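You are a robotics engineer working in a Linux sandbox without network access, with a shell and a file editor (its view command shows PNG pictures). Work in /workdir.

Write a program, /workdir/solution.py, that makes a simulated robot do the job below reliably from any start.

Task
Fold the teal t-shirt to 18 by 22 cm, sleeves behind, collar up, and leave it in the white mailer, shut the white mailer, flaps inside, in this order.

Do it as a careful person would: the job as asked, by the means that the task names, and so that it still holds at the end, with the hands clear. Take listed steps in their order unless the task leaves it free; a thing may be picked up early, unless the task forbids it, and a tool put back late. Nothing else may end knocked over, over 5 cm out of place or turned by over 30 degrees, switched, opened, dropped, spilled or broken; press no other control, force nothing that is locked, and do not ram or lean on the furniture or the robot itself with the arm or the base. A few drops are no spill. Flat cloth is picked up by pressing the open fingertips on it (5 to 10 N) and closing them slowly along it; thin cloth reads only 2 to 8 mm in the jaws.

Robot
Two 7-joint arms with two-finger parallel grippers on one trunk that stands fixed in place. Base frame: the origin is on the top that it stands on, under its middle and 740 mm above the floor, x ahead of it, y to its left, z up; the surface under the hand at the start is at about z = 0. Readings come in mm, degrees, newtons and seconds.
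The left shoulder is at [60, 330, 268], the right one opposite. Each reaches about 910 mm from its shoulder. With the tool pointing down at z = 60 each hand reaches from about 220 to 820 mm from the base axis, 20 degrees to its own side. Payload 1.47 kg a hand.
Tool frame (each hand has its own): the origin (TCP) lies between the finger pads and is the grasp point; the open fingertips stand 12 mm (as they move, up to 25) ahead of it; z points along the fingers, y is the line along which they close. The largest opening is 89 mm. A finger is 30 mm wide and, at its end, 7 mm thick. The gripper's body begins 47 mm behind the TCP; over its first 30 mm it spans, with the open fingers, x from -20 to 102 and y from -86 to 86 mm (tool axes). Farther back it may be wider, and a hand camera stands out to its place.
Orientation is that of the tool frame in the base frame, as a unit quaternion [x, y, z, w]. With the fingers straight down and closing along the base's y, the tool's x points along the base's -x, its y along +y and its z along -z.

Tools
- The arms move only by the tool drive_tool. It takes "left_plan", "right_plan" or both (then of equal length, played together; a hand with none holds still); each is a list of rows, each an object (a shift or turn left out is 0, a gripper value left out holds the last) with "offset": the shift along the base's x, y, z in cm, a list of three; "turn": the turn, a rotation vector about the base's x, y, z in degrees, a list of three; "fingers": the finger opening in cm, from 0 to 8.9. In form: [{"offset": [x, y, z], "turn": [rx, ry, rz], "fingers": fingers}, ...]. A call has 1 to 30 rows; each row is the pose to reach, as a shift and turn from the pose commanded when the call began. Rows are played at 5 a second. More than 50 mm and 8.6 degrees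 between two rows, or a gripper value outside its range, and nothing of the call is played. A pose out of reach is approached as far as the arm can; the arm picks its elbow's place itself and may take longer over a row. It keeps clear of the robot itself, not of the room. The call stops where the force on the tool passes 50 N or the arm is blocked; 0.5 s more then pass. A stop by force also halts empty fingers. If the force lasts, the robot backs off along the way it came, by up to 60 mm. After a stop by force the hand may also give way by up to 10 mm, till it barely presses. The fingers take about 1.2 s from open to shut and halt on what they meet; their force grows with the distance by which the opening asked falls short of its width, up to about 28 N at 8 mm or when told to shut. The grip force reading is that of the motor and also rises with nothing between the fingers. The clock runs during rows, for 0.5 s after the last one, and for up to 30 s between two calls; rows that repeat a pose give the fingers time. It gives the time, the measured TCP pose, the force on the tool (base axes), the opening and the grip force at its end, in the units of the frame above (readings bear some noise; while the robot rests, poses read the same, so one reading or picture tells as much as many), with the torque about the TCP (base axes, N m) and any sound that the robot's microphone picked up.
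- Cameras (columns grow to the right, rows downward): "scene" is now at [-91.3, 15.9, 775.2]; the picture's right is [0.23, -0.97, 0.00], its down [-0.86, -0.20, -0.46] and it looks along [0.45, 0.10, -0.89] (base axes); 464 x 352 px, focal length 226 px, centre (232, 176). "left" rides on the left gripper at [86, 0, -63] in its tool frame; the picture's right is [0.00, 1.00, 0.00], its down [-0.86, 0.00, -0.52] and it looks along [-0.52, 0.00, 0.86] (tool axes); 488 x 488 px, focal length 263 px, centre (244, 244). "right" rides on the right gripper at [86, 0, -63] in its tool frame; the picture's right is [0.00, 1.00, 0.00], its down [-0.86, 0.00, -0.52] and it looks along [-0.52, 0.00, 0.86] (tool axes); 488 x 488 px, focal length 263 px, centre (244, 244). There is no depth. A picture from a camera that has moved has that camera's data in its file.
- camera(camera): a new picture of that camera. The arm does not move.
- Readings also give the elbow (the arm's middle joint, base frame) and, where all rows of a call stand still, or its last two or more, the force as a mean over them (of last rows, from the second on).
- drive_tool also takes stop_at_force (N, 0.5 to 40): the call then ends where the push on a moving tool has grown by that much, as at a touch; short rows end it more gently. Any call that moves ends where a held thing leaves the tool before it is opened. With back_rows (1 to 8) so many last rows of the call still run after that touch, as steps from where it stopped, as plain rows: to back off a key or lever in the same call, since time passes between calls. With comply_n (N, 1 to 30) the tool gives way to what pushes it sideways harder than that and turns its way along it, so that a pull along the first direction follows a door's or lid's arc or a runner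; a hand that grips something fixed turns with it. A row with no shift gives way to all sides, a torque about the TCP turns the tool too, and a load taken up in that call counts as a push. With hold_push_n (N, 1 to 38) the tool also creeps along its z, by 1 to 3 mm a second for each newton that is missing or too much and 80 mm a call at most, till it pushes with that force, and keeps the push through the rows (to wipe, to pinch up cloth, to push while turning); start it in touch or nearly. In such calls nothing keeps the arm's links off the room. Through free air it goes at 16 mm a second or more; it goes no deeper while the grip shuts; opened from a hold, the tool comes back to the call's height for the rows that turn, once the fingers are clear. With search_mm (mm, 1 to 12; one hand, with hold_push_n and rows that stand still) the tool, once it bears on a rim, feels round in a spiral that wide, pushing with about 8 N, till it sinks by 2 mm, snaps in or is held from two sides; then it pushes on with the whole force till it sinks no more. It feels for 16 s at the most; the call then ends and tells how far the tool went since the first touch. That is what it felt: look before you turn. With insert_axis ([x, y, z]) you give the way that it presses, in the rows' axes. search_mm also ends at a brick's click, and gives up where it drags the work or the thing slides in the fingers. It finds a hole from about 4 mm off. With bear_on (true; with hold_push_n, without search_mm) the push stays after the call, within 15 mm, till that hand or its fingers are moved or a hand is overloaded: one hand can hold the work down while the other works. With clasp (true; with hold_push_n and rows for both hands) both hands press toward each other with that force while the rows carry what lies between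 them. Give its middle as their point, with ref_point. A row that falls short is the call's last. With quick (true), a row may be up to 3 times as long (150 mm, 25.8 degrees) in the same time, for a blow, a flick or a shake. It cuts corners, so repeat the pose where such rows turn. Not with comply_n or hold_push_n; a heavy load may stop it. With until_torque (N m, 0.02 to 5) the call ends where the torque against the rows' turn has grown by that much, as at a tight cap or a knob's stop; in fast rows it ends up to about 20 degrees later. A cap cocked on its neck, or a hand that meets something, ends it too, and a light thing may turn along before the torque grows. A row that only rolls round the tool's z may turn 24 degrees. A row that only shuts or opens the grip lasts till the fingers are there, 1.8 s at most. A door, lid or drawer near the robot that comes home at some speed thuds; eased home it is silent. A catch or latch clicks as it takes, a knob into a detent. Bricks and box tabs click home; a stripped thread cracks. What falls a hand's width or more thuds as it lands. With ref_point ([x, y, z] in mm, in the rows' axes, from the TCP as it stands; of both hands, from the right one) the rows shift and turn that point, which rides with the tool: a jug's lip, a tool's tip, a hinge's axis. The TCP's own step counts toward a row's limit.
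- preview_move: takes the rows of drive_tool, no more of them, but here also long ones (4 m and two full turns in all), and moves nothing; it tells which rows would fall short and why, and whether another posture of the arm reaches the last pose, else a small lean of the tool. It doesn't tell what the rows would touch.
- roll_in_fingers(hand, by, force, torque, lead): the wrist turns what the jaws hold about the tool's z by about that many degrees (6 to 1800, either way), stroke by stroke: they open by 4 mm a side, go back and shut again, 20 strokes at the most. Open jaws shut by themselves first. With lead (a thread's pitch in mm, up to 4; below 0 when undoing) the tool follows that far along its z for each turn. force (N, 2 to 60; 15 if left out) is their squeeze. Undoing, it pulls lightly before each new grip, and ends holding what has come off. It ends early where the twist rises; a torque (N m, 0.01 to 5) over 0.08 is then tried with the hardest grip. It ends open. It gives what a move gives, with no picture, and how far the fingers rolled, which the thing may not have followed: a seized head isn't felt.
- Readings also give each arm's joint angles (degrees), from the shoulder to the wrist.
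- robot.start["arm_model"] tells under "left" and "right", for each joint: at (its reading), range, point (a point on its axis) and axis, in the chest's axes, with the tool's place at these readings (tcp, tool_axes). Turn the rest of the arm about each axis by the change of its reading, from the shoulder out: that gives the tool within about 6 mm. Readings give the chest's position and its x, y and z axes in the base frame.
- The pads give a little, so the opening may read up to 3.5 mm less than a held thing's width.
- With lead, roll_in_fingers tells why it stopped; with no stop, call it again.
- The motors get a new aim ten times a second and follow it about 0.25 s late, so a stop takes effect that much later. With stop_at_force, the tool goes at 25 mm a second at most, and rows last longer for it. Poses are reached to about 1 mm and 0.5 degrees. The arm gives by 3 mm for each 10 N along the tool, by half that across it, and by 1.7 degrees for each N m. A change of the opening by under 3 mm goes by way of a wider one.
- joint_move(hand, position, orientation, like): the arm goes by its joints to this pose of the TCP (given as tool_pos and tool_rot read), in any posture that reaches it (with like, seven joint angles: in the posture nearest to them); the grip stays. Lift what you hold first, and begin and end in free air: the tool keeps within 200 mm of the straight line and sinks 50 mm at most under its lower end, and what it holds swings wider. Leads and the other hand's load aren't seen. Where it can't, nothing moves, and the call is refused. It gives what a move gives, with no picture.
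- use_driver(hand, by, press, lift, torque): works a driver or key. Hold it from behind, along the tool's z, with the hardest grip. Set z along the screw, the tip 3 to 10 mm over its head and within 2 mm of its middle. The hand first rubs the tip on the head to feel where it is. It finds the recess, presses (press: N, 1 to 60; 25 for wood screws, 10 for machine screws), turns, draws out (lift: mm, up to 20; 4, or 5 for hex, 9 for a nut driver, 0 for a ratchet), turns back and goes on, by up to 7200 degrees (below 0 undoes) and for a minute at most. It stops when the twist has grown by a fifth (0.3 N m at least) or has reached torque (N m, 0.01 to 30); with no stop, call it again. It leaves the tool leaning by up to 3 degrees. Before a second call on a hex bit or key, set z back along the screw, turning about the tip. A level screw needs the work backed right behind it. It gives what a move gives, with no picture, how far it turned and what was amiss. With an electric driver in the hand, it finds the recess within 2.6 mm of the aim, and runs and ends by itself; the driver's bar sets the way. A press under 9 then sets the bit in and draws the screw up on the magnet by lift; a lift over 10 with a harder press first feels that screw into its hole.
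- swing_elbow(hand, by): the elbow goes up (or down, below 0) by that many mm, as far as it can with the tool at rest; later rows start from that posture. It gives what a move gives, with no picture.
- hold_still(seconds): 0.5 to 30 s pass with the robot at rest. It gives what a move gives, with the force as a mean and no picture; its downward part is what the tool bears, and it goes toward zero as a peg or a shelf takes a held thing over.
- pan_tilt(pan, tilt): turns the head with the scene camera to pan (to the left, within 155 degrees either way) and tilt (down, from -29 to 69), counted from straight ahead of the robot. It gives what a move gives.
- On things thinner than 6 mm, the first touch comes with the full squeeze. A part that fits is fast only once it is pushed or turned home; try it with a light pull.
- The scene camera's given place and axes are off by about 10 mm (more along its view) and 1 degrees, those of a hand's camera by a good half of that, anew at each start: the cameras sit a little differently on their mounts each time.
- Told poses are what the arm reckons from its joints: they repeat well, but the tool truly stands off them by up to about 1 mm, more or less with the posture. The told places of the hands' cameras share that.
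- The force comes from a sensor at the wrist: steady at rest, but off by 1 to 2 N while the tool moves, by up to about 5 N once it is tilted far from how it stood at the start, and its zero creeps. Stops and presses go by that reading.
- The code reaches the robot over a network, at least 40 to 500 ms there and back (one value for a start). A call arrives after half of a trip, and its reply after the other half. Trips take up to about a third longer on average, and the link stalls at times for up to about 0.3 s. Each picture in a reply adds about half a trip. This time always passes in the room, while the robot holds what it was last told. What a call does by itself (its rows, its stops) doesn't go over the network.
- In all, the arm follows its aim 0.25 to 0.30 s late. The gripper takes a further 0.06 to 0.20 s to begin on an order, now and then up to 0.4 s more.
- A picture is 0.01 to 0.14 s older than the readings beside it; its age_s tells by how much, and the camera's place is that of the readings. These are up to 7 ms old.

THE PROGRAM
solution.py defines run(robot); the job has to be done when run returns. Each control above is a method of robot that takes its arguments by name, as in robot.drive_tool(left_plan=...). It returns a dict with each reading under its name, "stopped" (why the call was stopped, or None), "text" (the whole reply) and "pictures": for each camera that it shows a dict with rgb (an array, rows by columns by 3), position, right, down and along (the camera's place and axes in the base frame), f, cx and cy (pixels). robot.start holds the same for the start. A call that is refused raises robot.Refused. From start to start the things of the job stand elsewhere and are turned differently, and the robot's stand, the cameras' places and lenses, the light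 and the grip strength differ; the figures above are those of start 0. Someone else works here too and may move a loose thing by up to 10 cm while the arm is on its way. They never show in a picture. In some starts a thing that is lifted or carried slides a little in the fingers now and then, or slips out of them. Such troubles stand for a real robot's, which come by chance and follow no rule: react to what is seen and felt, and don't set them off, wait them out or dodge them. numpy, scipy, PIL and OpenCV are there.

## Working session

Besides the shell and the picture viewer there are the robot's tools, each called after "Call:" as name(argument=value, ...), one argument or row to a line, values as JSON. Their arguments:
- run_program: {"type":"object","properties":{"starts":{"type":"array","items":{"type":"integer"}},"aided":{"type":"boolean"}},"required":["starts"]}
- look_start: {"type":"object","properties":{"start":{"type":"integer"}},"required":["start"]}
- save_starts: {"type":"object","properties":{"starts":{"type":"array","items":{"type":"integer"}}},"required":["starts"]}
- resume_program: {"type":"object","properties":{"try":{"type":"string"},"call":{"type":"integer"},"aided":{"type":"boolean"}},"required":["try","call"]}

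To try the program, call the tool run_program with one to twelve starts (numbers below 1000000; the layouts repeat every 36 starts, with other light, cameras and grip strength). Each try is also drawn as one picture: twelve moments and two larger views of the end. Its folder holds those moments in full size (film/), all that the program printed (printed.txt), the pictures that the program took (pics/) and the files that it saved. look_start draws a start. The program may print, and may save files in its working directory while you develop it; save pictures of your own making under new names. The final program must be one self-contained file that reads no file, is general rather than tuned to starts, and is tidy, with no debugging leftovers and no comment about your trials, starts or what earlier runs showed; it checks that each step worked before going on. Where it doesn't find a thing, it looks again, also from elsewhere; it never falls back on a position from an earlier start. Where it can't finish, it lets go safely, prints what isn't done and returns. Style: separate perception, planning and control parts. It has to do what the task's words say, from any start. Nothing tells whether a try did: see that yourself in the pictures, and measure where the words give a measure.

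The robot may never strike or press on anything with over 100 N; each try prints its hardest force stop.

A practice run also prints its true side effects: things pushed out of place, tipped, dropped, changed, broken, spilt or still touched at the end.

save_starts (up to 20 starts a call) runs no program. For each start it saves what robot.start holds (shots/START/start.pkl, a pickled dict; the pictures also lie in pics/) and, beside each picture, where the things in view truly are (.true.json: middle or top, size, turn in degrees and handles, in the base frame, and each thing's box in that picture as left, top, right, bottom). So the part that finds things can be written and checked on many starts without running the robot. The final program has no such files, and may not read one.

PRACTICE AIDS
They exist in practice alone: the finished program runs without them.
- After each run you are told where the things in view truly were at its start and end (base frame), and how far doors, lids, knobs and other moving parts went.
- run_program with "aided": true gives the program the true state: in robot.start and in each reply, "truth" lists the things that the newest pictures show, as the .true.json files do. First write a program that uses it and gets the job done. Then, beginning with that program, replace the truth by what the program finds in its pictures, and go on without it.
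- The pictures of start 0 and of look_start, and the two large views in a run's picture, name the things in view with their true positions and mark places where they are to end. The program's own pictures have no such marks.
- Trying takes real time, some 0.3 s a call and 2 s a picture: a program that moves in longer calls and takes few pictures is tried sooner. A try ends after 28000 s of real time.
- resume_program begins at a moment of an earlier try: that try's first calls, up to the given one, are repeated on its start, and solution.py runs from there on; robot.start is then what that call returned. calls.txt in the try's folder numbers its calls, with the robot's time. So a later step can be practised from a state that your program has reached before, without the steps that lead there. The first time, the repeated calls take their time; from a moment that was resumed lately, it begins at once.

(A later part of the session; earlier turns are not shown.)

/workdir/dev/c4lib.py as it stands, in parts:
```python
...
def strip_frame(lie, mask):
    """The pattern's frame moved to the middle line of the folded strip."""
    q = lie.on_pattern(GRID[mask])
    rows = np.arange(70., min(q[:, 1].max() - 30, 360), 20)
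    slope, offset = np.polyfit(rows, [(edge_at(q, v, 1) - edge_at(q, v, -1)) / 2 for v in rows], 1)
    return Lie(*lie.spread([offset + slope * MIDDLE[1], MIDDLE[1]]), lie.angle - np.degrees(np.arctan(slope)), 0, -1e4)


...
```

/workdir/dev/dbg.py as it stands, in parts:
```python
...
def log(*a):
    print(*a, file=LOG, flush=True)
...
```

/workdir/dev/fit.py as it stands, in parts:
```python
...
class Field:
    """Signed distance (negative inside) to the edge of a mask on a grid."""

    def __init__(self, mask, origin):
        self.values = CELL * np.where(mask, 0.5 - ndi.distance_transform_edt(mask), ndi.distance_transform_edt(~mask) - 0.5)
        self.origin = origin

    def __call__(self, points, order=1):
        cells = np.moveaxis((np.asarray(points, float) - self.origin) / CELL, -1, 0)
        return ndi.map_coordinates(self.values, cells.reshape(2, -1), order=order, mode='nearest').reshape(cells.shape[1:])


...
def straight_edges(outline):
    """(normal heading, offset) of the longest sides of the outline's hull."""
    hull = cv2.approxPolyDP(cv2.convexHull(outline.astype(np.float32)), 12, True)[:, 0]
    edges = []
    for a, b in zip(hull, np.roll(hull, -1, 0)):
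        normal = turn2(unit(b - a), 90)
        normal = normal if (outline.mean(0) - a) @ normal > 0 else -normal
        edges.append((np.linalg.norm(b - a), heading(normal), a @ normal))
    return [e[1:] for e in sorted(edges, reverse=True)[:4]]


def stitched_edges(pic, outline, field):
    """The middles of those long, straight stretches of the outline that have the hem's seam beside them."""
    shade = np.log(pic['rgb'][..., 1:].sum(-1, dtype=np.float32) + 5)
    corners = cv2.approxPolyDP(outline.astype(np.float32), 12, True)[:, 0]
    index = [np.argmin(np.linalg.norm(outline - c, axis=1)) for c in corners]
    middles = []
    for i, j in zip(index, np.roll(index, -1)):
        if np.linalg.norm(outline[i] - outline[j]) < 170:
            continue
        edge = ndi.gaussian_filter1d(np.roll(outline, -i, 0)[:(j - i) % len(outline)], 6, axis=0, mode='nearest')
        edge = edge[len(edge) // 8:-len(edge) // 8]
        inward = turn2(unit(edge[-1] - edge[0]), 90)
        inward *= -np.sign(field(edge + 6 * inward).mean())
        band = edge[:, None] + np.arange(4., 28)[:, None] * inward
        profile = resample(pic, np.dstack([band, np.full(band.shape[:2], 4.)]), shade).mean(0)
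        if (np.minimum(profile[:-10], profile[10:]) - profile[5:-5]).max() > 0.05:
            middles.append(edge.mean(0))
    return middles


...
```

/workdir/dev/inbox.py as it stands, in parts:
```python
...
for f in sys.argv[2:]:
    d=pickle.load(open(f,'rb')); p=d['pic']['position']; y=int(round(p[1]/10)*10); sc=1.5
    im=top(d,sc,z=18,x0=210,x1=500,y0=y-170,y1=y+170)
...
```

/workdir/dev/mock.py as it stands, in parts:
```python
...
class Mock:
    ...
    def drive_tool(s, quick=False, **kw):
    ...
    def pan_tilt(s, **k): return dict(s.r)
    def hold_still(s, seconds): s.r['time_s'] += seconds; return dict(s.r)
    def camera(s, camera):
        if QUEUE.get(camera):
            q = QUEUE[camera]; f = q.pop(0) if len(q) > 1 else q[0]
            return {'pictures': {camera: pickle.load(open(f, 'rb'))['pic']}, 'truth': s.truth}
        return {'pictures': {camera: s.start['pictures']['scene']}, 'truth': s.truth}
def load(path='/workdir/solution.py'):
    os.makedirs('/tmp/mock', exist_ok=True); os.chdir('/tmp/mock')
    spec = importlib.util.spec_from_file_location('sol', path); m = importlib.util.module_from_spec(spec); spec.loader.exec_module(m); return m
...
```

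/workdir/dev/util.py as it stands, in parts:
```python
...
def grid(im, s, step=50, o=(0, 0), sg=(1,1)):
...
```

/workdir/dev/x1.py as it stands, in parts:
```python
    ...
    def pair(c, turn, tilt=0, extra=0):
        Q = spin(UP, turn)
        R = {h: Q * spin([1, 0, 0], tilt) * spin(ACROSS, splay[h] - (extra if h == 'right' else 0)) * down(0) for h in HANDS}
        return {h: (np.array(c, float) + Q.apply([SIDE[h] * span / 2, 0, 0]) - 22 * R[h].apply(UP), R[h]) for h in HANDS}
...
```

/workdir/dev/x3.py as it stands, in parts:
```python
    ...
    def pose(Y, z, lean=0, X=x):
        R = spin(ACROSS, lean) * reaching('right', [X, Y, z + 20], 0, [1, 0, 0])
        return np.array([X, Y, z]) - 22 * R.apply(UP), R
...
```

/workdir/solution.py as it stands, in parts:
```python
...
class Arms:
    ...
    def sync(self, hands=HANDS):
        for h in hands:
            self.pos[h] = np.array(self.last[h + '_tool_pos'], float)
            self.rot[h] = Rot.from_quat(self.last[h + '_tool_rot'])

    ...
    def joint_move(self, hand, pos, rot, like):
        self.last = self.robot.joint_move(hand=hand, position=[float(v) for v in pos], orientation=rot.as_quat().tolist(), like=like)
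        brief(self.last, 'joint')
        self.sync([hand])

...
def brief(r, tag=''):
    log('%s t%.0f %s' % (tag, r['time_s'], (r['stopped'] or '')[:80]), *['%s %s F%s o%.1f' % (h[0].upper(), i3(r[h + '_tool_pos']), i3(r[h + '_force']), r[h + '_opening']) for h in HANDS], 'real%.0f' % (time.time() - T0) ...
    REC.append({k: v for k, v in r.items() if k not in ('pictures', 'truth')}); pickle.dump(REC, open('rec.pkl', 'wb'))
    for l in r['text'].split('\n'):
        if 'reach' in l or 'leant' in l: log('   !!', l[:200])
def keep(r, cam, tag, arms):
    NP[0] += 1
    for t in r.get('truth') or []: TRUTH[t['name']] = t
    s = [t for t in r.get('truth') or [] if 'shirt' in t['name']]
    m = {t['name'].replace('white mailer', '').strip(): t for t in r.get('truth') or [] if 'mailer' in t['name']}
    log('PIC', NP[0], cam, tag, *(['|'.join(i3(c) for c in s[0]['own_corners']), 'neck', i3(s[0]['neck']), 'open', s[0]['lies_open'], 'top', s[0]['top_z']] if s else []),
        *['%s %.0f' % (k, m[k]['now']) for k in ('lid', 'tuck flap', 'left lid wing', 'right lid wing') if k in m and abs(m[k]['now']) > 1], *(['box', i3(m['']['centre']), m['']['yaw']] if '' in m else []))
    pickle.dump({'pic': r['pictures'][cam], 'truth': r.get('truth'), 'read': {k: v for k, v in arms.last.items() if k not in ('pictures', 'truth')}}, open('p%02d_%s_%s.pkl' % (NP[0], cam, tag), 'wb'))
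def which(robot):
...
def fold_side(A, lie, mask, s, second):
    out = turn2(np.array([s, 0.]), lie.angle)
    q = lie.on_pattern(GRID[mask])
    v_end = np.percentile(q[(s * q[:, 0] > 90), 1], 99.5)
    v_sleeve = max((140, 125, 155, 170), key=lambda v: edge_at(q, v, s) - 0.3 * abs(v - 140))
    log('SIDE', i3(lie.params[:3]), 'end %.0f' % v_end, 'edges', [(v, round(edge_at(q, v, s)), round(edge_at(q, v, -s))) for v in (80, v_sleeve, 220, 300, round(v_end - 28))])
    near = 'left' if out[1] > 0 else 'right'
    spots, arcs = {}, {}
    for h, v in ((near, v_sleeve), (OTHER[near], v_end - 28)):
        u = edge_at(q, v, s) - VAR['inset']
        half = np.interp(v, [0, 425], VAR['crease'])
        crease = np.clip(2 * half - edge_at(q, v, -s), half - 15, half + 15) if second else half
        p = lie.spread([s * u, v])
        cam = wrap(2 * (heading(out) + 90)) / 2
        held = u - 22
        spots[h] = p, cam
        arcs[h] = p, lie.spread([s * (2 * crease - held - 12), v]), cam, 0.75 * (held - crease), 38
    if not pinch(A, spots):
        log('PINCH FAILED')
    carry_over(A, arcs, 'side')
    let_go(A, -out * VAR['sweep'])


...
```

```bash
cd /workdir && mkdir -p src && cat > src/1_geometry.py <<'F'
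"""Fold the teal t-shirt, leave it in the white mailer and shut the mailer.

Lengths are in mm and angles in degrees, in the robot's base frame.
The parts of this file: geometry, perception, planning, control, the job.
"""
from contextlib import suppress

import cv2
import numpy as np
from scipy import ndimage as ndi
from scipy.optimize import least_squares
from scipy.spatial.transform import Rotation as Rot

FOLDED = np.array([180., 220.])


class Setback(Exception):
    """A step did not work out."""


class MissedGrip(Setback):
    """The fingers shut on nothing, so the step can simply be tried again."""


def expect(condition, trouble):
    if not condition:
        raise Setback(trouble)


# ======================================================================== geometry

AHEAD, ACROSS, UP = np.eye(3)


def norm(v):
    return np.linalg.norm(v, axis=-1)


def unit(v):
    v = np.asarray(v, float)
    return v / max(norm(v), 1e-9)


def heading(v):
    return np.degrees(np.arctan2(v[1], v[0]))


def direction(angle):
    return np.array([np.cos(np.radians(angle)), np.sin(np.radians(angle))])


def wrap(angle):
    return (angle + 180) % 360 - 180


def turn2(points, angle):
    c, s = direction(angle)
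    return np.stack([c * points[..., 0] - s * points[..., 1], s * points[..., 0] + c * points[..., 1]], -1)


def spin(axis, angle):
    return Rot.from_rotvec(unit(axis) * np.radians(angle))


def frame(z, x):
    z = unit(z)
    x = unit(x - z * (x @ z))
    return Rot.from_matrix(np.c_[x, np.cross(z, x), z])


def along_outline(polygon, n):
    closed = np.vstack([polygon, polygon[:1]])
    s = np.r_[0, np.cumsum(norm(np.diff(closed, axis=0)))]
    t = np.linspace(0, s[-1], n, endpoint=False)
    return np.c_[np.interp(t, s, closed[:, 0]), np.interp(t, s, closed[:, 1])]


# Half of the flat shirt's outline: u across from its middle line, v down from the collar's tips.
HALF = np.array([[0, 15], [30, 11], [50, 0], [133, 44], [245, 120], [194, 203], [157, 188], [157, 425]], float)
PATTERN = np.vstack([HALF, HALF[:0:-1] * [-1, 1]])
MIDDLE = np.array([0., 205.])
HEM_CORNER = HALF[-1]


class Lie:
    """The shirt's pattern laid on the table and folded along a line; it lies where normal . p > offset."""

    def __init__(self, x, y, angle, fold_angle=0, fold_offset=-1e4):
        self.centre, self.angle = np.stack([x, y], -1), angle
        self.normal, self.offset = direction(fold_angle), fold_offset

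    def depth(self, p):
        return p @ self.normal - self.offset

    def mirror(self, p):
        return p - 2 * self.depth(p)[..., None] * self.normal

    def spread(self, q):
        """Where a point of the pattern would lie without the fold."""
        return turn2(np.asarray(q, float) - MIDDLE, self.angle) + self.centre

    def place(self, q):
        p = self.spread(q)
        return p - 2 * np.minimum(self.depth(p), 0)[..., None] * self.normal

    def on_pattern(self, p):
        return turn2(p - self.centre, -self.angle) + MIDDLE


class Mailer:
    """The mailer's place: X runs from the hinge to the front wall, Y along the hinge, both from its middle."""
    FRONT, SIDE, RIM, HEIGHT = 114., 144.5, 10., 60.
    LID, WING = 224., 132.

    def __init__(self, x, y, turn):
        self.centre, self.turn = np.array([x, y], float), turn
        self.X, self.Y = np.r_[direction(turn), 0], np.r_[direction(turn + 90), 0]

    def point(self, X, Y, Z):
        X, Y, Z = (np.asarray(v, float)[..., None] for v in (X, Y, Z))
        return np.r_[self.centre, 0] + X * self.X + Y * self.Y + Z * UP

    def local(self, p):
        return turn2(p - self.centre, -self.turn)

    def distance(self, other):
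        """About how far its corners are from those of the other."""
        return np.hypot(norm(self.centre - other.centre), 3 * (self.turn - other.turn))

    def lid_axes(self, angle):
        """The way along the lid and its inner normal, with the lid lowered from upright by the angle."""
        c, s = direction(angle)
        return s * self.X + c * UP, c * self.X - s * UP

    def on_lid(self, angle, along, Y, inward=0.):
        way, inner = self.lid_axes(angle)
        return self.point(-self.FRONT, Y, self.HEIGHT) + along * way + inward * inner


F
cat > src/2_perception.py <<'F'
# ======================================================================== perception

CELL = 2.0
ORIGIN = np.array([-40., -520.])
GRID = np.stack(np.meshgrid(np.arange(310), np.arange(540), indexing='ij'), -1) * CELL + ORIGIN


def resample(pic, points, image):
    """The values of an image at those pixels of the picture that show the points."""
    d = points - pic['position']
    scale = pic['f'] / np.maximum(d @ pic['along'], 1.0)
    u, v = pic['cx'] - 0.5 + scale * (d @ pic['right']), pic['cy'] - 0.5 + scale * (d @ pic['down'])
    return cv2.remap(image.astype(np.float32), u.astype(np.float32), v.astype(np.float32), cv2.INTER_LINEAR)


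def at_height(points, z):
    return np.concatenate([points, np.full((*points.shape[:-1], 1), float(z))], -1)


def blurred(image, sigma):
    return cv2.GaussianBlur(image.astype(np.float32), (0, 0), sigma)


def teal(rgb):
    r, g, b = np.moveaxis(blurred(rgb, 0.8) + 3, -1, 0)
    return ((g - r) / (g + r) > 0.17) & (b / g > 0.7) & (b / g < 1.3)


def largest(mask):
    labels, n = ndi.label(mask)
    return labels == 1 + np.argmax(ndi.sum(mask, labels, range(1, n + 1))) if n else mask


def table_edges(pic):
    """How far the bare table top is seen to reach, ahead and to the left."""
    x, y = np.meshgrid(np.arange(150., 700, 3), np.arange(-400., 720, 3), indexing='ij')
    rgb = resample(pic, np.dstack([x, y, 0 * x]), blurred(pic['rgb'], 1))
    tint = np.log(rgb[..., :2] + 8) - np.log(rgb[..., 2:] + 8)
    sample = (x < 450) & (abs(y + 100) < 260) & (rgb.min(-1) > 35) & ~teal(rgb)
    expect(sample.any(), 'the table top is not in view')
    bare = ndi.binary_opening(norm(tint - np.median(tint[sample], 0)) < 0.12, iterations=2)
    expect(bare.any(), 'the table top is not in view')
    ahead, left = np.where(bare, x, -np.inf).max(0), np.where(bare, y, -np.inf).max(1)
    return np.percentile(ahead[np.isfinite(ahead)], 80), np.percentile(left[np.isfinite(left)], 96)


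class Field:
    """Signed distance (negative inside) to the edge of a mask on a grid."""

    def __init__(self, mask, origin):
        inside, outside = ndi.distance_transform_edt(mask), ndi.distance_transform_edt(~mask)
        self.values, self.origin = CELL * np.where(mask, 0.5 - inside, outside - 0.5), origin

    def __call__(self, points, order=1):
        cells = np.moveaxis((np.asarray(points, float) - self.origin) / CELL, -1, 0)
        values = ndi.map_coordinates(self.values, cells.reshape(2, -1), order=order, mode='nearest')
        return values.reshape(cells.shape[1:])


def pattern_field():
    origin = np.array([-400., -150.])
    mask = np.zeros((400, 380), np.uint8)
    cv2.fillPoly(mask, [np.round((PATTERN - origin)[:, ::-1] / CELL * 16).astype(np.int32)], 1, shift=4)
    return Field(mask > 0, origin)


PATTERN_FIELD = pattern_field()
PATTERN_EDGE = along_outline(PATTERN, 90)


class Cloth:
    """What a picture shows of the shirt, as a map of the table top."""

    def __init__(self, pic, height=4):
        plain = largest(resample(pic, at_height(GRID, height), teal(pic['rgb'])) > 0.5)
        self.pic, self.mask = pic, ndi.binary_fill_holes(plain)
        self.points = GRID[self.mask]
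        self.area = len(self.points) * CELL ** 2
        self.shows_print = self.area - plain.sum() * CELL ** 2 > 1200
        self.found = self.area > 4000
        self.field = Field(self.mask, ORIGIN)

    def outline(self):
        contours = cv2.findContours(self.mask.astype(np.uint8), cv2.RETR_EXTERNAL, cv2.CHAIN_APPROX_NONE)[0]
        return max(contours, key=len)[:, 0, ::-1] * CELL + ORIGIN

    def near(self, p, radius):
        return self.points[norm(self.points - p) < radius]

    def side_edge(self, lie, v, side):
        """How far the cloth reaches from the pattern's middle line to one side, at v."""
        q = lie.on_pattern(self.points)
        row = side * q[abs(q[:, 1] - v) < 12, 0]
        expect(len(row), 'the shirt does not lie as it should')
        return np.percentile(row, 99.5)

    def end_edge(self, lie, u):
        """How far the cloth reaches from the collar toward the hem, at u."""
        q = lie.on_pattern(self.points)
        column = q[abs(q[:, 0] - u) < 20, 1]
        expect(len(column), 'the shirt does not lie as it should')
        return np.percentile(column, 99.5)


def shows_print(pic):
    """Whether the shirt turns its printed front to the camera."""
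    plain = largest(teal(pic['rgb']))
    return (ndi.binary_fill_holes(plain) & ~plain).sum() > 0.006 * plain.sum()


def straight_edges(outline):
    """(normal heading, offset) of the longest sides of the outline's hull."""
    hull = cv2.approxPolyDP(cv2.convexHull(outline.astype(np.float32)), 12, True)[:, 0]
    edges = []
    for a, b in zip(hull, np.roll(hull, -1, 0)):
        normal = turn2(unit(b - a), 90)
        normal = normal if (outline.mean(0) - a) @ normal > 0 else -normal
        edges.append((norm(b - a), heading(normal), a @ normal))
    return [edge[1:] for edge in sorted(edges, reverse=True)[:4]]


def stitched_edges(cloth, outline):
    """The middles of those long, straight stretches of the outline that have the hem's seam beside them."""
    shade = np.log(cloth.pic['rgb'][..., 1:].sum(-1, dtype=np.float32) + 5)
    corners = cv2.approxPolyDP(outline.astype(np.float32), 12, True)[:, 0]
    index = [np.argmin(norm(outline - corner)) for corner in corners]
    middles = []
    for i, j in zip(index, np.roll(index, -1)):
        if norm(outline[i] - outline[j]) < 170:
            continue
        edge = ndi.gaussian_filter1d(np.roll(outline, -i, 0)[:(j - i) % len(outline)], 6, axis=0, mode='nearest')
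        edge = edge[len(edge) // 8:-len(edge) // 8]
        inward = turn2(unit(edge[-1] - edge[0]), 90)
        inward *= -np.sign(cloth.field(edge + 6 * inward).mean())
        band = edge[:, None] + np.arange(4., 28)[:, None] * inward
        profile = resample(cloth.pic, at_height(band, 4), shade).mean(0)
        if (np.minimum(profile[:-10], profile[10:]) - profile[5:-5]).max() > 0.05:
            middles.append(edge.mean(0))
    return middles


def misfit(lie, cloth, edge, order=1):
    """Distances of the seen edge from the folded pattern's edge, and of the pattern's edge out of the cloth."""
    layers = np.minimum(*(PATTERN_FIELD(lie.on_pattern(p), order) for p in (edge, lie.mirror(edge))))
    outside = np.maximum(cloth.field(lie.place(PATTERN_EDGE), order), 0)
    return np.concatenate([np.maximum(layers, -lie.depth(edge)), outside], -1)


def fit_lie(cloth):
    """The once-folded pattern that explains the cloth's outline, or None if it is too crumpled for that."""
    def penalty(distances, scale):
        return np.log1p((distances / scale) ** 2).mean(-1)

    outline, centre = cloth.outline(), cloth.points.mean(0)
    edge, seams = along_outline(outline, 110), stitched_edges(cloth, outline)
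    best, lowest = None, 0.75
    for fold in straight_edges(outline):
        normal = direction(fold[0])
        depths = np.arange(fold[1] - centre @ normal, 16, 15.)
        side, inward, angle = (g.reshape(-1, 1) for g in np.meshgrid(range(-75, 76, 15), depths, range(0, 360, 6)))
        xy = centre + side * turn2(normal, 90) + inward * normal
        costs = penalty(misfit(Lie(xy[:, :1], xy[:, 1:], angle, *fold), cloth, edge[::2], 0), 16)
        for _ in range(3):
            i = np.argmin(costs)
            costs[abs(wrap(angle - angle[i]))[:, 0] < 20] = np.inf
            fit = least_squares(lambda v: misfit(Lie(*v), cloth, edge), [*xy[i], *angle[i], *fold],
                                loss='cauchy', f_scale=8, x_scale=[4, 4, 1, 1, 4], max_nfev=25)
            lie = Lie(*fit.x)
            hem_agrees = any(norm(lie.place(HEM_CORNER * [0, 1]) - seam) < 70 for seam in seams)
            cost = penalty(fit.fun, 8) + (0.3 if seams and not hem_agrees else 0)
            if cost < lowest:
                best, lowest = lie, cost
    return best


def missing_area(lie, cloth, table_end):
    """How much of the flat shirt's body, as far as it would lie on the table, is not covered with cloth."""
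    q = np.stack(np.meshgrid(np.arange(-165., 166, 4), np.arange(0., 375, 4)), -1).reshape(-1, 2)
    p = lie.spread(q[PATTERN_FIELD(q) < -10])
    return 16 * (cloth.field(p[p[:, 0] < table_end - 5]) > 0).sum()


def refit(lie, cloth, table_end, u_limit=160):
    """The pattern shifted and turned onto the edges of the body that are still unfolded, those below u_limit."""
    edge = along_outline(PATTERN, 300)
    u, v = edge.T
    edge = edge[(v < 370) & (u > -160) & (u < u_limit) & (lie.spread(edge)[:, 0] < table_end)]
    fit = least_squares(lambda x: cloth.field(Lie(*x).spread(edge)), [*lie.centre, lie.angle],
                        loss='cauchy', f_scale=8, x_scale=[4, 4, 1])
    return Lie(*fit.x)


STRIP_ROWS = np.arange(100., 361, 20)


def centred_on_strip(lie, cloth):
    """The pattern's frame moved to the middle line of the folded strip."""
    middles = [(cloth.side_edge(lie, v, 1) - cloth.side_edge(lie, v, -1)) / 2 for v in STRIP_ROWS]
    slope, offset = np.polyfit(STRIP_ROWS, middles, 1)
    return Lie(*lie.spread([offset + slope * MIDDLE[1], MIDDLE[1]]), lie.angle - np.degrees(np.arctan(slope)))


class Stack:
    """The rectangle round the folded shirt; its length is the side nearest to the given heading."""

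    def __init__(self, cloth, near):
        expect(cloth.found, 'the shirt is not in view')
        self.cloth = cloth
        angle = cv2.minAreaRect(cloth.points.astype(np.float32))[2]
        self.heading = near + wrap(4 * (angle - near)) / 4
        q = turn2(cloth.points, -self.heading)
        low, high = np.percentile(q, [0.2, 99.8], axis=0)
        self.size = (high - low)[::-1]
        self.centre = turn2((low + high) / 2, self.heading)
        middle = (low[1] + high[1]) / 2
        self.end = turn2(np.array([q[abs(q[:, 1] - middle) < 15, 0].max(), middle]), self.heading)

    def check(self, tolerance):
        expect((abs(self.size / FOLDED - 1) < tolerance).all(), 'the shirt measures %.0f by %.0f mm' % (*self.size,))
        expect(self.cloth.area > (1 - 2 * tolerance) * self.size.prod(), 'the folded shirt is out of square')
        expect(self.cloth.shows_print, 'the folded shirt does not show its front')


def edge_strength(image, axis, cell):
    slope = norm(np.gradient(image, axis=axis)) / cell
    return slope / (slope + 0.02)


def match_rim(pic, image, guess, reach, cell, height=Mailer.HEIGHT):
    """(score, mailer) for that shift of the guess, within reach, which best puts the rim on edges of the image."""
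    X, Y = np.arange(-reach - 130., reach + 131, cell), np.arange(-reach - 160., reach + 161, cell)
    flat = blurred(resample(pic, guess.point(X[:, None], Y, height), image), 0.7)
    front = ndi.uniform_filter1d(edge_strength(flat, 0, cell), int(270 / cell) | 1, axis=1)
    sides = ndi.uniform_filter1d(edge_strength(flat, 1, cell), int(210 / cell) | 1, axis=0)
    dX, dY = np.meshgrid(*[np.arange(-reach, reach + 0.1, cell / 2)] * 2, indexing='ij')

    def line(strength, X0, Y0):
        return ndi.map_coordinates(strength, [(dX + X0 - X[0]) / cell, (dY + Y0 - Y[0]) / cell], order=1)

    score = line(front, Mailer.FRONT - 2, 0)
    for side in (1, -1):
        score += line(sides, 5, side * Mailer.SIDE) + 0.5 * line(sides, 5, side * (Mailer.SIDE - Mailer.RIM))
    i = np.unravel_index(np.argmax(score), score.shape)
    return score[i] / 4, Mailer(*guess.point(dX[i], dY[i], 0)[:2], guess.turn)


def fit_mailer(pic, guess):
    """The open mailer, sought by its rim round the guess, or None."""
    def best(fits):
        return max(fits, key=lambda fit: fit[0])

    light = np.log(blurred(pic['rgb'], 0.6) + 8)
    image = np.dstack([light.mean(-1), 2 * (light[..., 0] - light[..., 2])])
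    _, rough = best(match_rim(pic, image, Mailer(*guess.centre, guess.turn + t), 168, 3)
                    for t in np.arange(-30, 31, 1.5))
    score, mailer = best(match_rim(pic, image, Mailer(*rough.centre, rough.turn + t), 9, 1.5, height)
                         for t in np.arange(-1.5, 1.6, 0.5) for height in range(48, 79, 3))
    return mailer if score > 0.68 else None


def cloth_at_mailer(pic, mailer):
    """The areas of cloth that are seen through the mailer's opening and on or just beyond its walls."""
    X, Y = np.meshgrid(np.arange(-150., 151, CELL), np.arange(-180., 181, CELL), indexing='ij')
    cloth = ndi.binary_opening(resample(pic, mailer.point(X, Y, Mailer.HEIGHT), teal(pic['rgb'])) > 0.5, iterations=2)
    within = (abs(X) < Mailer.FRONT + 4) & (abs(Y) < Mailer.SIDE - 4)
    return (cloth & within).sum() * CELL ** 2, (cloth & ~within).sum() * CELL ** 2


def lid_shift(before, after, mailer):
    """How far the print on the shut lid seems to have moved between two pictures from one place."""
    points = mailer.point(np.arange(-60., 100)[:, None], np.arange(-70., 110), Mailer.HEIGHT)
    patches = [resample(pic, points, np.log(pic['rgb'].mean(-1) + 8)) for pic in (before, after)]
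    first, second = (blurred(patch, 1) - blurred(patch, 6) for patch in patches)
    match = cv2.matchTemplate(second, first[25:-25, 25:-25], cv2.TM_CCOEFF_NORMED)
    return norm(np.array(np.unravel_index(match.argmax(), match.shape)) - 25) if match.max() > 0.5 else np.inf


F
cat > /tmp/t.py <<'F'
import pickle,glob
exec(open('/workdir/src/1_geometry.py').read()+open('/workdir/src/2_perception.py').read())
L=lambda f: pickle.load(open(f,'rb'))
for f in sorted(glob.glob('/workdir/runs/020_start*/p01*.pkl')): print(f[14:26], np.round(table_edges(L(f)['pic'])))
for f in sorted(glob.glob('/workdir/runs/01[456]_start*/p*right_top.pkl')):
    pic=L(f)['pic']; c=Cloth(pic); e=table_edges(pic)[0]; lie=fit_lie(c)
    print(f[14:30], round(e), c.shows_print, lie and (lie.centre.round(), round(lie.angle), missing_area(lie,c,e)))
for f in sorted(glob.glob('/workdir/runs/01[6789]_start0/p*left_box.pkl')):
    d=L(f); pic=d['pic']; m=fit_mailer(pic,Mailer(355,330,0)); t=[t for t in d['truth'] if t['name']=='white mailer'][0]
    s=Stack(Cloth(pic,18),90); print(f[14:30], m and (m.centre.round(),m.turn,cloth_at_mailer(pic,m), m.local(s.centre).round()), t['centre'], s.size.round(), (s.cloth.area/s.size.prod()).round(2), s.cloth.shows_print)
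s=Stack(Cloth(L('/workdir/runs/019_start0/p02_right_half.pkl')['pic'],15),0); print(s.size,s.heading,s.end,s.cloth.area/s.size.prod(), s.cloth.shows_print)
m=Mailer(323,383,1); P=[L('/workdir/runs/012_start6/p%d_left_m.pkl'%k)['pic'] for k in (18,19,20,21)]
print([lid_shift(P[1],p,m) for p in P])
F
python3 /tmp/t.py
```

```text
020_start0/p [495. 719.]
020_start1/p [501. 719.]
020_start13/ [492. 599.]
020_start2/p [492. 587.]
020_start20/ [489. 605.]
020_start3/p [498. 695.]
020_start4/p [495. 579.]
020_start7/p [501. 545.]
014_start0/p02_r 498 False None
014_start0/p04_r 495 False (array([ 240., -142.]), 334, np.int64(36720))
014_start0/p06_r 498 True (array([251., -38.]), 88, np.int64(2144))
014_start0/p08_r 498 True (array([235., -33.]), 88, np.int64(368))
014_start0/p10_r 498 False (array([236., -30.]), 265, np.int64(2768))
014_start0/p12_r 498 False (array([171., -97.]), 227, np.int64(65632))
014_start1/p02_r 498 False None
014_start1/p04_r 498 False (array([ 219., -128.]), 327, np.int64(49504))
014_start1/p06_r 498 False (array([171., -91.]), 159, np.int64(65520))
014_start1/p08_r 498 False (array([ 274., -121.]), 127, np.int64(28816))
014_start1/p12_r 498 False (array([201.,  16.]), 272, np.int64(17760))
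014_start1/p14_r 498 True (array([254., -29.]), 90, np.int64(64))
014_start3/p02_r 501 False None
014_start3/p04_r 504 False (array([ 221., -120.]), 328, np.int64(47200))
014_start3/p06_r 504 True (array([259., -44.]), 81, np.int64(112))
014_start3/p08_r 501 False (array([285., -34.]), 266, np.int64(19936))
014_start3/p11_r 501 False None
014_start3/p13_r 501 False (array([ 286., -114.]), 267, np.int64(28800))
014_start5/p02_r 501 False None
014_start5/p04_r 501 False None
014_start5/p06_r 501 False (array([ 281., -116.]), 130, np.int64(23232))
014_start5/p10_r 501 False (array([212.,  -6.]), 267, np.int64(1648))
014_start5/p12_r 501 False (array([161., -74.]), 222, np.int64(72048))
014_start5/p15_r 501 False None
015_start0/p02_r 498 False None
015_start0/p04_r 498 False (array([181., -63.]), 156, np.int64(65728))
015_start0/p06_r 498 False (array([309., -22.]), 92, np.int64(64))
015_start1/p02_r 498 False None
015_start1/p04_r 498 False (array([183., -39.]), 147, np.int64(57872))
015_start1/p06_r 498 False None
015_start1/p08_r 498 False (array([ 278., -112.]), 129, np.int64(32048))
015_start1/p09_r 498 True (array([270., -54.]), 272, np.int64(6176))
015_start3/p02_r 501 False None
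015_start3/p04_r 504 False (array([226., -58.]), 201, np.int64(50960))
015_start3/p06_r 504 False (array([309., -52.]), 78, np.int64(1808))
015_start5/p02_r 501 False None
015_start5/p04_r 501 False (array([188., -39.]), 150, np.int64(61952))
015_start5/p06_r 501 False (array([312., -16.]), 87, np.int64(0))
016_start0/p01_r 498 False (array([359., -11.]), 92, np.int64(48))
016_start0/p09_l (array([363., 329.]), np.float64(-0.5), (np.float64(22716.0), np.float64(0.0)), array([-43., -33.])) [355.0, 322.0, 2.0] [193. 203.] 0.86 True
017_start0/p04_l (array([363., 343.]), np.float64(-1.0), (np.float64(29052.0), np.float64(0.0)), array([-16.,   1.])) [354.0, 336.0, 2.0] [199. 216.] 0.83 False
018_start0/p05_l (array([362., 310.]), np.float64(-0.5), (np.float64(24800.0), np.float64(0.0)), array([-33.,  21.])) [354.0, 304.0, 2.0] [187. 214.] 0.9 True
019_start0/p05_l (array([363., 343.]), np.float64(-1.0), (np.float64(26296.0), np.float64(0.0)), array([-22.,  -4.])) [355.0, 336.0, 2.0] [197. 208.] 0.8 False
[186. 196.] 0.0 [464. -37.] 0.9402018872064956 True
[inf, np.float64(0.0), np.float64(0.0), np.float64(0.0)]
```

```bash
cd /workdir && cat > /tmp/t.py <<'F'
import pickle,glob
exec(open('/workdir/src/1_geometry.py').read()+open('/workdir/src/2_perception.py').read())
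L=lambda f: pickle.load(open(f,'rb'))
ims=[]
for k in (0,1,3,4):
    pic=L('/workdir/runs/020_start%d/p01_left_v0.pkl'%k)['pic']
    x, y = np.meshgrid(np.arange(150., 700, 3), np.arange(-400., 720, 3), indexing='ij')
    rgb = resample(pic, np.dstack([x, y, 0 * x]), blurred(pic['rgb'], 1))
    tint = np.log(rgb[..., :2] + 8) - np.log(rgb[..., 2:] + 8)
    sample = (x < 450) & (abs(y + 100) < 260) & (rgb.min(-1) > 35) & ~teal(rgb)
    ref=np.median(tint[sample], 0); d=norm(tint-ref); print(k,ref, np.median(tint[x>560],0))
    ims.append(np.hstack([rgb,np.dstack([np.clip(d*800,0,255)]*3),np.dstack([(d<.12)*255]*3)])[::-1,::-1])
cv2.imwrite('/workdir/pics/m.png',np.vstack(ims)[...,::-1])
F
python3 /tmp/t.py
```

```text
0 [0.2916398 0.1833837] [0. 0.]
1 [0.3389225  0.22297645] [0. 0.]
3 [0.45429444 0.24997091] [0. 0.]
4 [0.28044987 0.19694185] [0. 0.][ WARN:0@0.327] global loadsave.cpp:1063 imwrite_ Unsupported depth image for selected encoder is fallbacked to CV_8U.
```

View /workdir/pics/m.png

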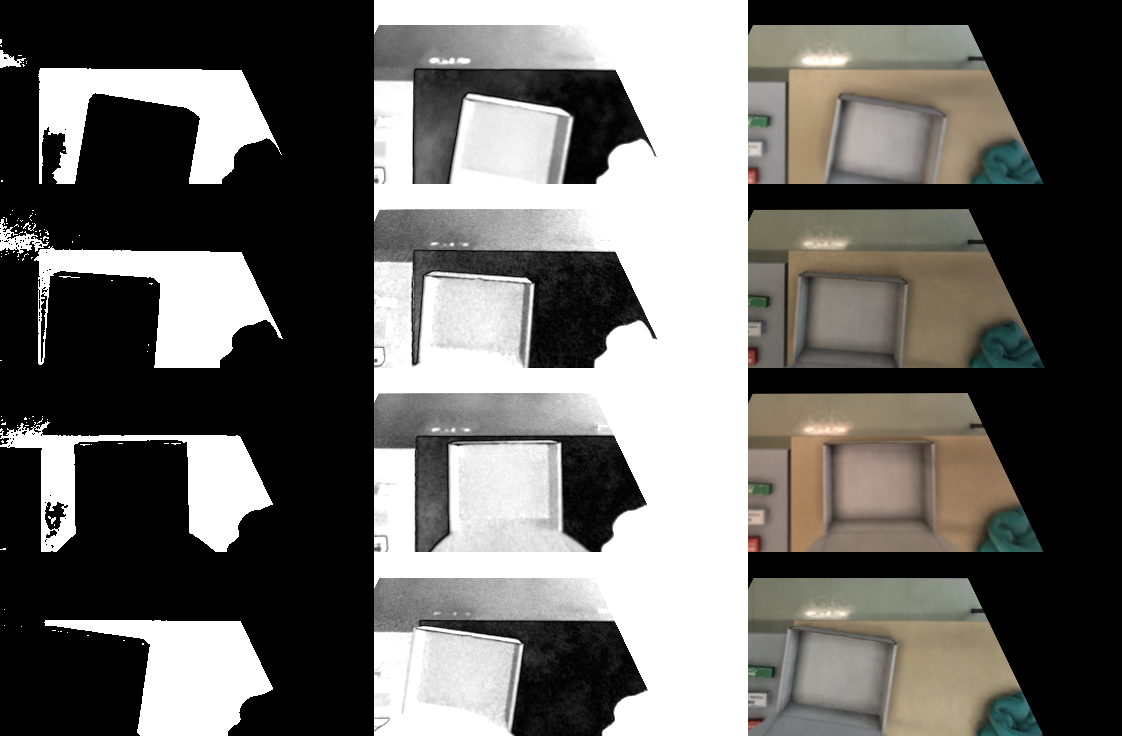

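```bash
cd /workdir && python3 - <<'F'
s=open('src/2_perception.py').read()
a=s.index("    tint = np.log(rgb[..., :2] + 8)"); b=s.index("class Field:")
s=s[:a]+'''    tint = np.diff(np.log(rgb + 8)) * [1.6, 0.8]
    sample = (x < 450) & (abs(y + 100) < 260) & (rgb.min(-1) > 35) & ~teal(rgb)
    expect(sample.any(), 'the table top is not in view')
    bare = ndi.binary_opening(norm(tint - np.median(tint[sample], 0)) < 0.12, iterations=2)
    expect(bare.any(), 'the table top is not in view')
    ahead = np.percentile((x * bare).max(0)[bare.any(0)], 80)
    return ahead, np.percentile((y * (bare & (x < ahead))).max(1)[bare.any(1)], 85)


'''+s[b:]
open('src/2_perception.py','w').write(s)
F
cat > src/3_planning.py <<'F'
# ======================================================================== planning: the arms
# A waypoint is (position, orientation, finger opening, least number of rows); None or leaving out keeps a value.

HANDS = ('left', 'right')
OTHER = {'left': 'right', 'right': 'left'}
SIDE = {'left': 1, 'right': -1}
SHOULDER = {hand: np.array([60., 330. * SIDE[hand], 268.]) for hand in HANDS}
UPPER_ARM, FOREARM, WRIST_OFFSET, HAND_LENGTH = 297., 351., 76., 247.
CAMERA_MOUNT = np.array([86., 0., -63.])
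FINGERTIP = np.array([0., 0., 24.])
WIDE, PINCH = 89, 44
SHUT = (None, None, 0)


def down(camera):
    """Fingers straight down, the hand's camera standing out toward the given heading."""
    return frame(-UP, np.r_[direction(camera), 0])


def camera_heading(rot):
    upright = Rot.align_vectors([-UP], [rot.apply(UP)])[0] * rot
    return heading(upright.apply(AHEAD))


def azimuth(hand, p):
    return heading(np.asarray(p)[:2] - SHOULDER[hand][:2])


def within_wrist(hand, p, camera):
    """The nearest camera heading that the wrist can roll to."""
    middle = azimuth(hand, p)
    return middle + np.clip(camera - middle, -160, 160)


def easiest(hand, p, camera, period=360):
    """Of the headings that repeat with the period, the one that takes least roll of the wrist."""
    middle = azimuth(hand, p)
    return middle + wrap((camera - middle) * 360 / period) * period / 360


def posture(hand, pos, rot):
    """Wrist and elbow for a tool pose, with the arm in one upright plane."""
    z = rot.apply(UP)
    back = pos - HAND_LENGTH * z - SHOULDER[hand]
    out = unit(np.r_[back[:2], 0])
    wrist = back - WRIST_OFFSET * unit(np.cross(z, np.cross(UP, out)))
    d = norm(wrist)
    bend = np.arccos(np.clip((UPPER_ARM ** 2 + d * d - FOREARM ** 2) / (2 * UPPER_ARM * d), -1, 1))
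    rise = np.arctan2(wrist[2], wrist @ out) + bend
    return SHOULDER[hand] + wrist, SHOULDER[hand] + UPPER_ARM * (np.cos(rise) * out + np.sin(rise) * UP)


def spheres(hand, pos, rot):
    """Centres and radii of spheres that cover the arm."""
    wrist, elbow = posture(hand, pos, rot)
    outer = SIDE[hand] * unit(np.cross(UP, wrist - SHOULDER[hand]))
    gripper = [[0, 0, 0], [10, -55, -70], [10, 55, -70], [75, 0, -70], [0, 0, -120], [0, 0, -180], [0, 0, -247]]
    centres = [*(pos + rot.apply(gripper)), wrist - 18 * outer, wrist + 40 * outer + 0.2 * (elbow - wrist),
               *(wrist + np.array([[0.45], [0.7], [1.0]]) * (elbow - wrist)), (elbow + SHOULDER[hand]) / 2]
    return np.array(centres), np.array([25, 35, 35, 35, 45, 45, 45, 45, 45, 70, 80, 75, 75])


def gap(a, b):
    return (norm(a[0][:, None] - b[0]) - a[1][:, None] - b[1]).min()


def reaching(hand, pos, camera, axis=None):
    """The most upright tool orientation, leaning about the given axis, with which the arm reaches pos at ease."""
    pos = np.asarray(pos, float)
    axis = np.cross(pos - SHOULDER[hand], UP) if axis is None else axis
    options = []
    for lean in sorted(np.arange(-85, 86, 2.5), key=abs):
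        rot = spin(axis, lean) * down(camera)
        wrist, elbow = posture(hand, pos, rot)
        d = norm(wrist - SHOULDER[hand])
        strain = max(d - 610, 0) + max(165 - d, 0) + max(-25 - elbow[0], 0)
        if strain == 0:
            return rot
        options.append((strain, rot))
    return min(options, key=lambda option: option[0])[1]


def eased(hand, pos, rot):
    """The orientation, leant inward as far as it takes to keep the elbow from swinging out behind the robot."""
    axis = np.cross(UP, pos - SHOULDER[hand])
    for lean in range(60):
        leant = spin(axis, lean) * rot
        if posture(hand, pos, leant)[1][0] > -40:
            return leant
    return rot


def at(hand, pos, camera=None, opening=None, rows=None, axis=None):
    """A waypoint with the fingers as nearly straight down as the arm allows; the camera faces outward if not given."""
    camera = within_wrist(hand, pos, 90 * SIDE[hand] if camera is None else camera)
    return np.array(pos, float), reaching(hand, pos, camera, axis), opening, rows


def swing(hand, start, goal, n=4):
    """Waypoints from start to goal that keep the hand on an arc round its shoulder."""
    def polar(pos, rot):
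        angle = azimuth(hand, pos)
        return np.array([norm((pos - SHOULDER[hand])[:2]), angle, pos[2], wrap(camera_heading(rot) - angle)])

    way = [start]
    for radius, angle, z, roll in np.linspace(polar(*start[:2]), polar(*goal[:2]), n + 1)[1:-1]:
        way.append(at(hand, [*(SHOULDER[hand][:2] + radius * direction(angle)), z], angle + roll, goal[2]))
    return way + [goal]


def interleave(ways):
    """(clearance, ways) with one hand delayed as far as it takes to keep the arms apart."""
    bodies = {hand: [spheres(hand, *pose[:2]) for pose in ways[hand]] for hand in HANDS}
    n = len(ways['left']) - 1
    options = []
    for delay in sorted(range(-n, n + 1), key=abs):
        steps = np.clip(np.arange(1, n + abs(delay) + 1)[:, None] - np.maximum([delay, -delay], 0), 0, n)
        room = min(gap(bodies['left'][i], bodies['right'][j]) for i, j in steps[:-1])
        options.append((min(room, 90) - 3 * abs(delay), steps))
    room, steps = max(options, key=lambda option: option[0])
    return room, {hand: [ways[hand][i] for i in steps[:, k]] for k, hand in enumerate(HANDS)}


def plan_route(start, goals):
    """Waypoints for both hands through free air; where the direct way is tight, by way of an arm's own side."""
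    def leg(a, b):
        return interleave({h: [a[h]] * 5 if a[h] is b[h] else swing(h, a[h], b[h]) for h in HANDS})

    ends = {**start, **goals}
    room, route = leg(start, ends)
    for hand in goals:
        if room < 40:
            via = {**ends, hand: at(hand, [390, 250 * SIDE[hand], 300], 30 * SIDE[hand])}
            first, second = leg(start, via), leg(via, ends)
            if min(first[0], second[0]) - 20 > room:
                room, route = min(first[0], second[0]) - 20, {h: first[1][h] + second[1][h] for h in HANDS}
    return route


def between(a, b, part):
    return a[0] + (b[0] - a[0]) * part, Rot.from_rotvec((b[1] * a[1].inv()).as_rotvec() * part) * a[1]


def rows_needed(a, b, step, turn):
    return int(np.ceil(max(norm(b[0] - a[0]) / step, np.degrees((b[1] * a[1].inv()).magnitude()) / turn, 1) - 1e-6))


def plan_rows(start, routes, step, turn):
    """(position, orientation, opening) for each row and hand, the hands passing their waypoints together."""
    now, rows = {hand: start[hand] for hand in routes}, {hand: [] for hand in routes}
    for i in range(max(map(len, routes.values()))):
        n, begin, goal, opening = 1, now, {}, {}
        for hand, route in routes.items():
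            pos, rot, opening[hand], least = (*(route[i] if i < len(route) else ()), *[None] * 4)[:4]
            goal[hand] = now[hand][0] if pos is None else np.array(pos, float), now[hand][1] if rot is None else rot
            n = max(n, least or 1, rows_needed(now[hand], goal[hand], step, turn))
        for k in range(1, n + 1):
            aim = {hand: between(begin[hand], goal[hand], k / n) for hand in routes}
            aim = {hand: (pos, eased(hand, pos, rot)) for hand, (pos, rot) in aim.items()}
            m = max(rows_needed(now[hand], aim[hand], 1.01 * step, 1.02 * turn) for hand in routes)
            for hand in routes:
                rows[hand] += [(*between(now[hand], aim[hand], j / m), opening[hand]) for j in range(1, m + 1)]
            now = aim
    return rows


def viewpoint(y):
    """The right hand's pose for a picture of the table from above."""
    rot = spin(ACROSS, -10) * down(0)
    return np.array([370., y, 480]) - rot.apply(CAMERA_MOUNT), rot, WIDE


def pinch_pose(hand, p, camera, deeper):
    """The pose in which the open fingertips press cloth on the table at p."""
    rot = reaching(hand, [*p, 25], camera, down(camera).apply(ACROSS))
    corner_dip = 15 * abs(rot.apply(AHEAD)[2])
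    return np.array([*p, corner_dip + 0.5 - deeper]) - 23 * rot.apply(UP), rot


# ======================================================================== planning: the shirt

STRIP_WIDTH = FOLDED[0] - 16  # the strip widens again as it is folded in half
HALF_FOLD = FOLDED[1] + 6  # the fold rounds off as the stack is turned over
IN_FINGERS = 22  # cloth that a pinch gathers up
HALF_SPAN = 58  # two hands side by side


def far_tip(points, root, inset):
    """A pinch point at the tip that is farthest from the root, and the heading of that tip."""
    expect(len(points), 'no tip of the shirt is in reach')
    tip = points[np.argmax(norm(points - root))]
    out = unit(tip - points[norm(points - tip) < 45].mean(0))
    return tip - inset * out, heading(out)


def in_left_reach(points, table_end):
    left, right = (norm(points - SHOULDER[hand][:2]) for hand in HANDS)
    return points[(left > 230) & (left < 700) & (right > 150) & (norm(points) > 130) & (points[:, 0] < table_end - 10)]


def free_edge(lie, cloth, q, out, corner):
    """A pinch point by the point q of the pattern's edge, or None if the fold hides it or doubles it with cloth."""
    flat = lie.spread(q - 20 * out)
    on_fold = abs(lie.depth(flat)) <= 45
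    p, way = lie.place(q), turn2(out, lie.angle)
    near = cloth.near(p, 50)
    if len(near) < 40 or (not on_fold and PATTERN_FIELD(lie.on_pattern(lie.mirror(flat))[None])[0] < 15):
        return None
    if on_fold and corner:
        way = unit(p - cloth.near(p, 90).mean(0))
    elif lie.depth(flat) < 0:
        way = way - 2 * (way @ lie.normal) * lie.normal
    if corner:
        return near[np.argmax(near @ way)] - 22 * way
    t = np.arange(-30., 31)
    inside = cloth.field(p + t[:, None] * way) < 0
    return p + (t[np.argmin(inside)] - 15) * way if inside[0] and not inside[-1] else None


def hem_hold(lie, cloth, table_end):
    """Pinch points on both corners of the hem and the length of cloth between them, or None."""
    points = [free_edge(lie, cloth, HEM_CORNER * [side, 1], unit([side, 1]), True) for side in (1, -1)]
    if all(p is not None and p[0] < table_end - 6 for p in points):
        return points, 2 * HEM_CORNER[0] - 35
    return None


def shoulder_hold(lie, cloth, table_end):
    """Pinch points on both shoulders and the length of cloth between them, or None."""
    points, on_pattern = [], []
    for side in (1, -1):
        for u in (120, 100, 140, 80, 165):
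            q = np.array([side * u, np.interp(u, *HALF[2:5].T)])
            p = free_edge(lie, cloth, q, unit([side * 0.5, -0.87]), False)
            if p is not None and p[0] < table_end - 10:
                points.append(p)
                on_pattern.append(q - [side * 8, -13])
                break
    return (points, norm(on_pattern[0] - on_pattern[1])) if len(points) == 2 else None


def ready_to_fold(lie, cloth, table_end, slack):
    """Whether the shirt lies flat on its face, its hem toward the robot and within reach of both hands."""
    hem = lie.spread(HEM_CORNER * [0, 1])
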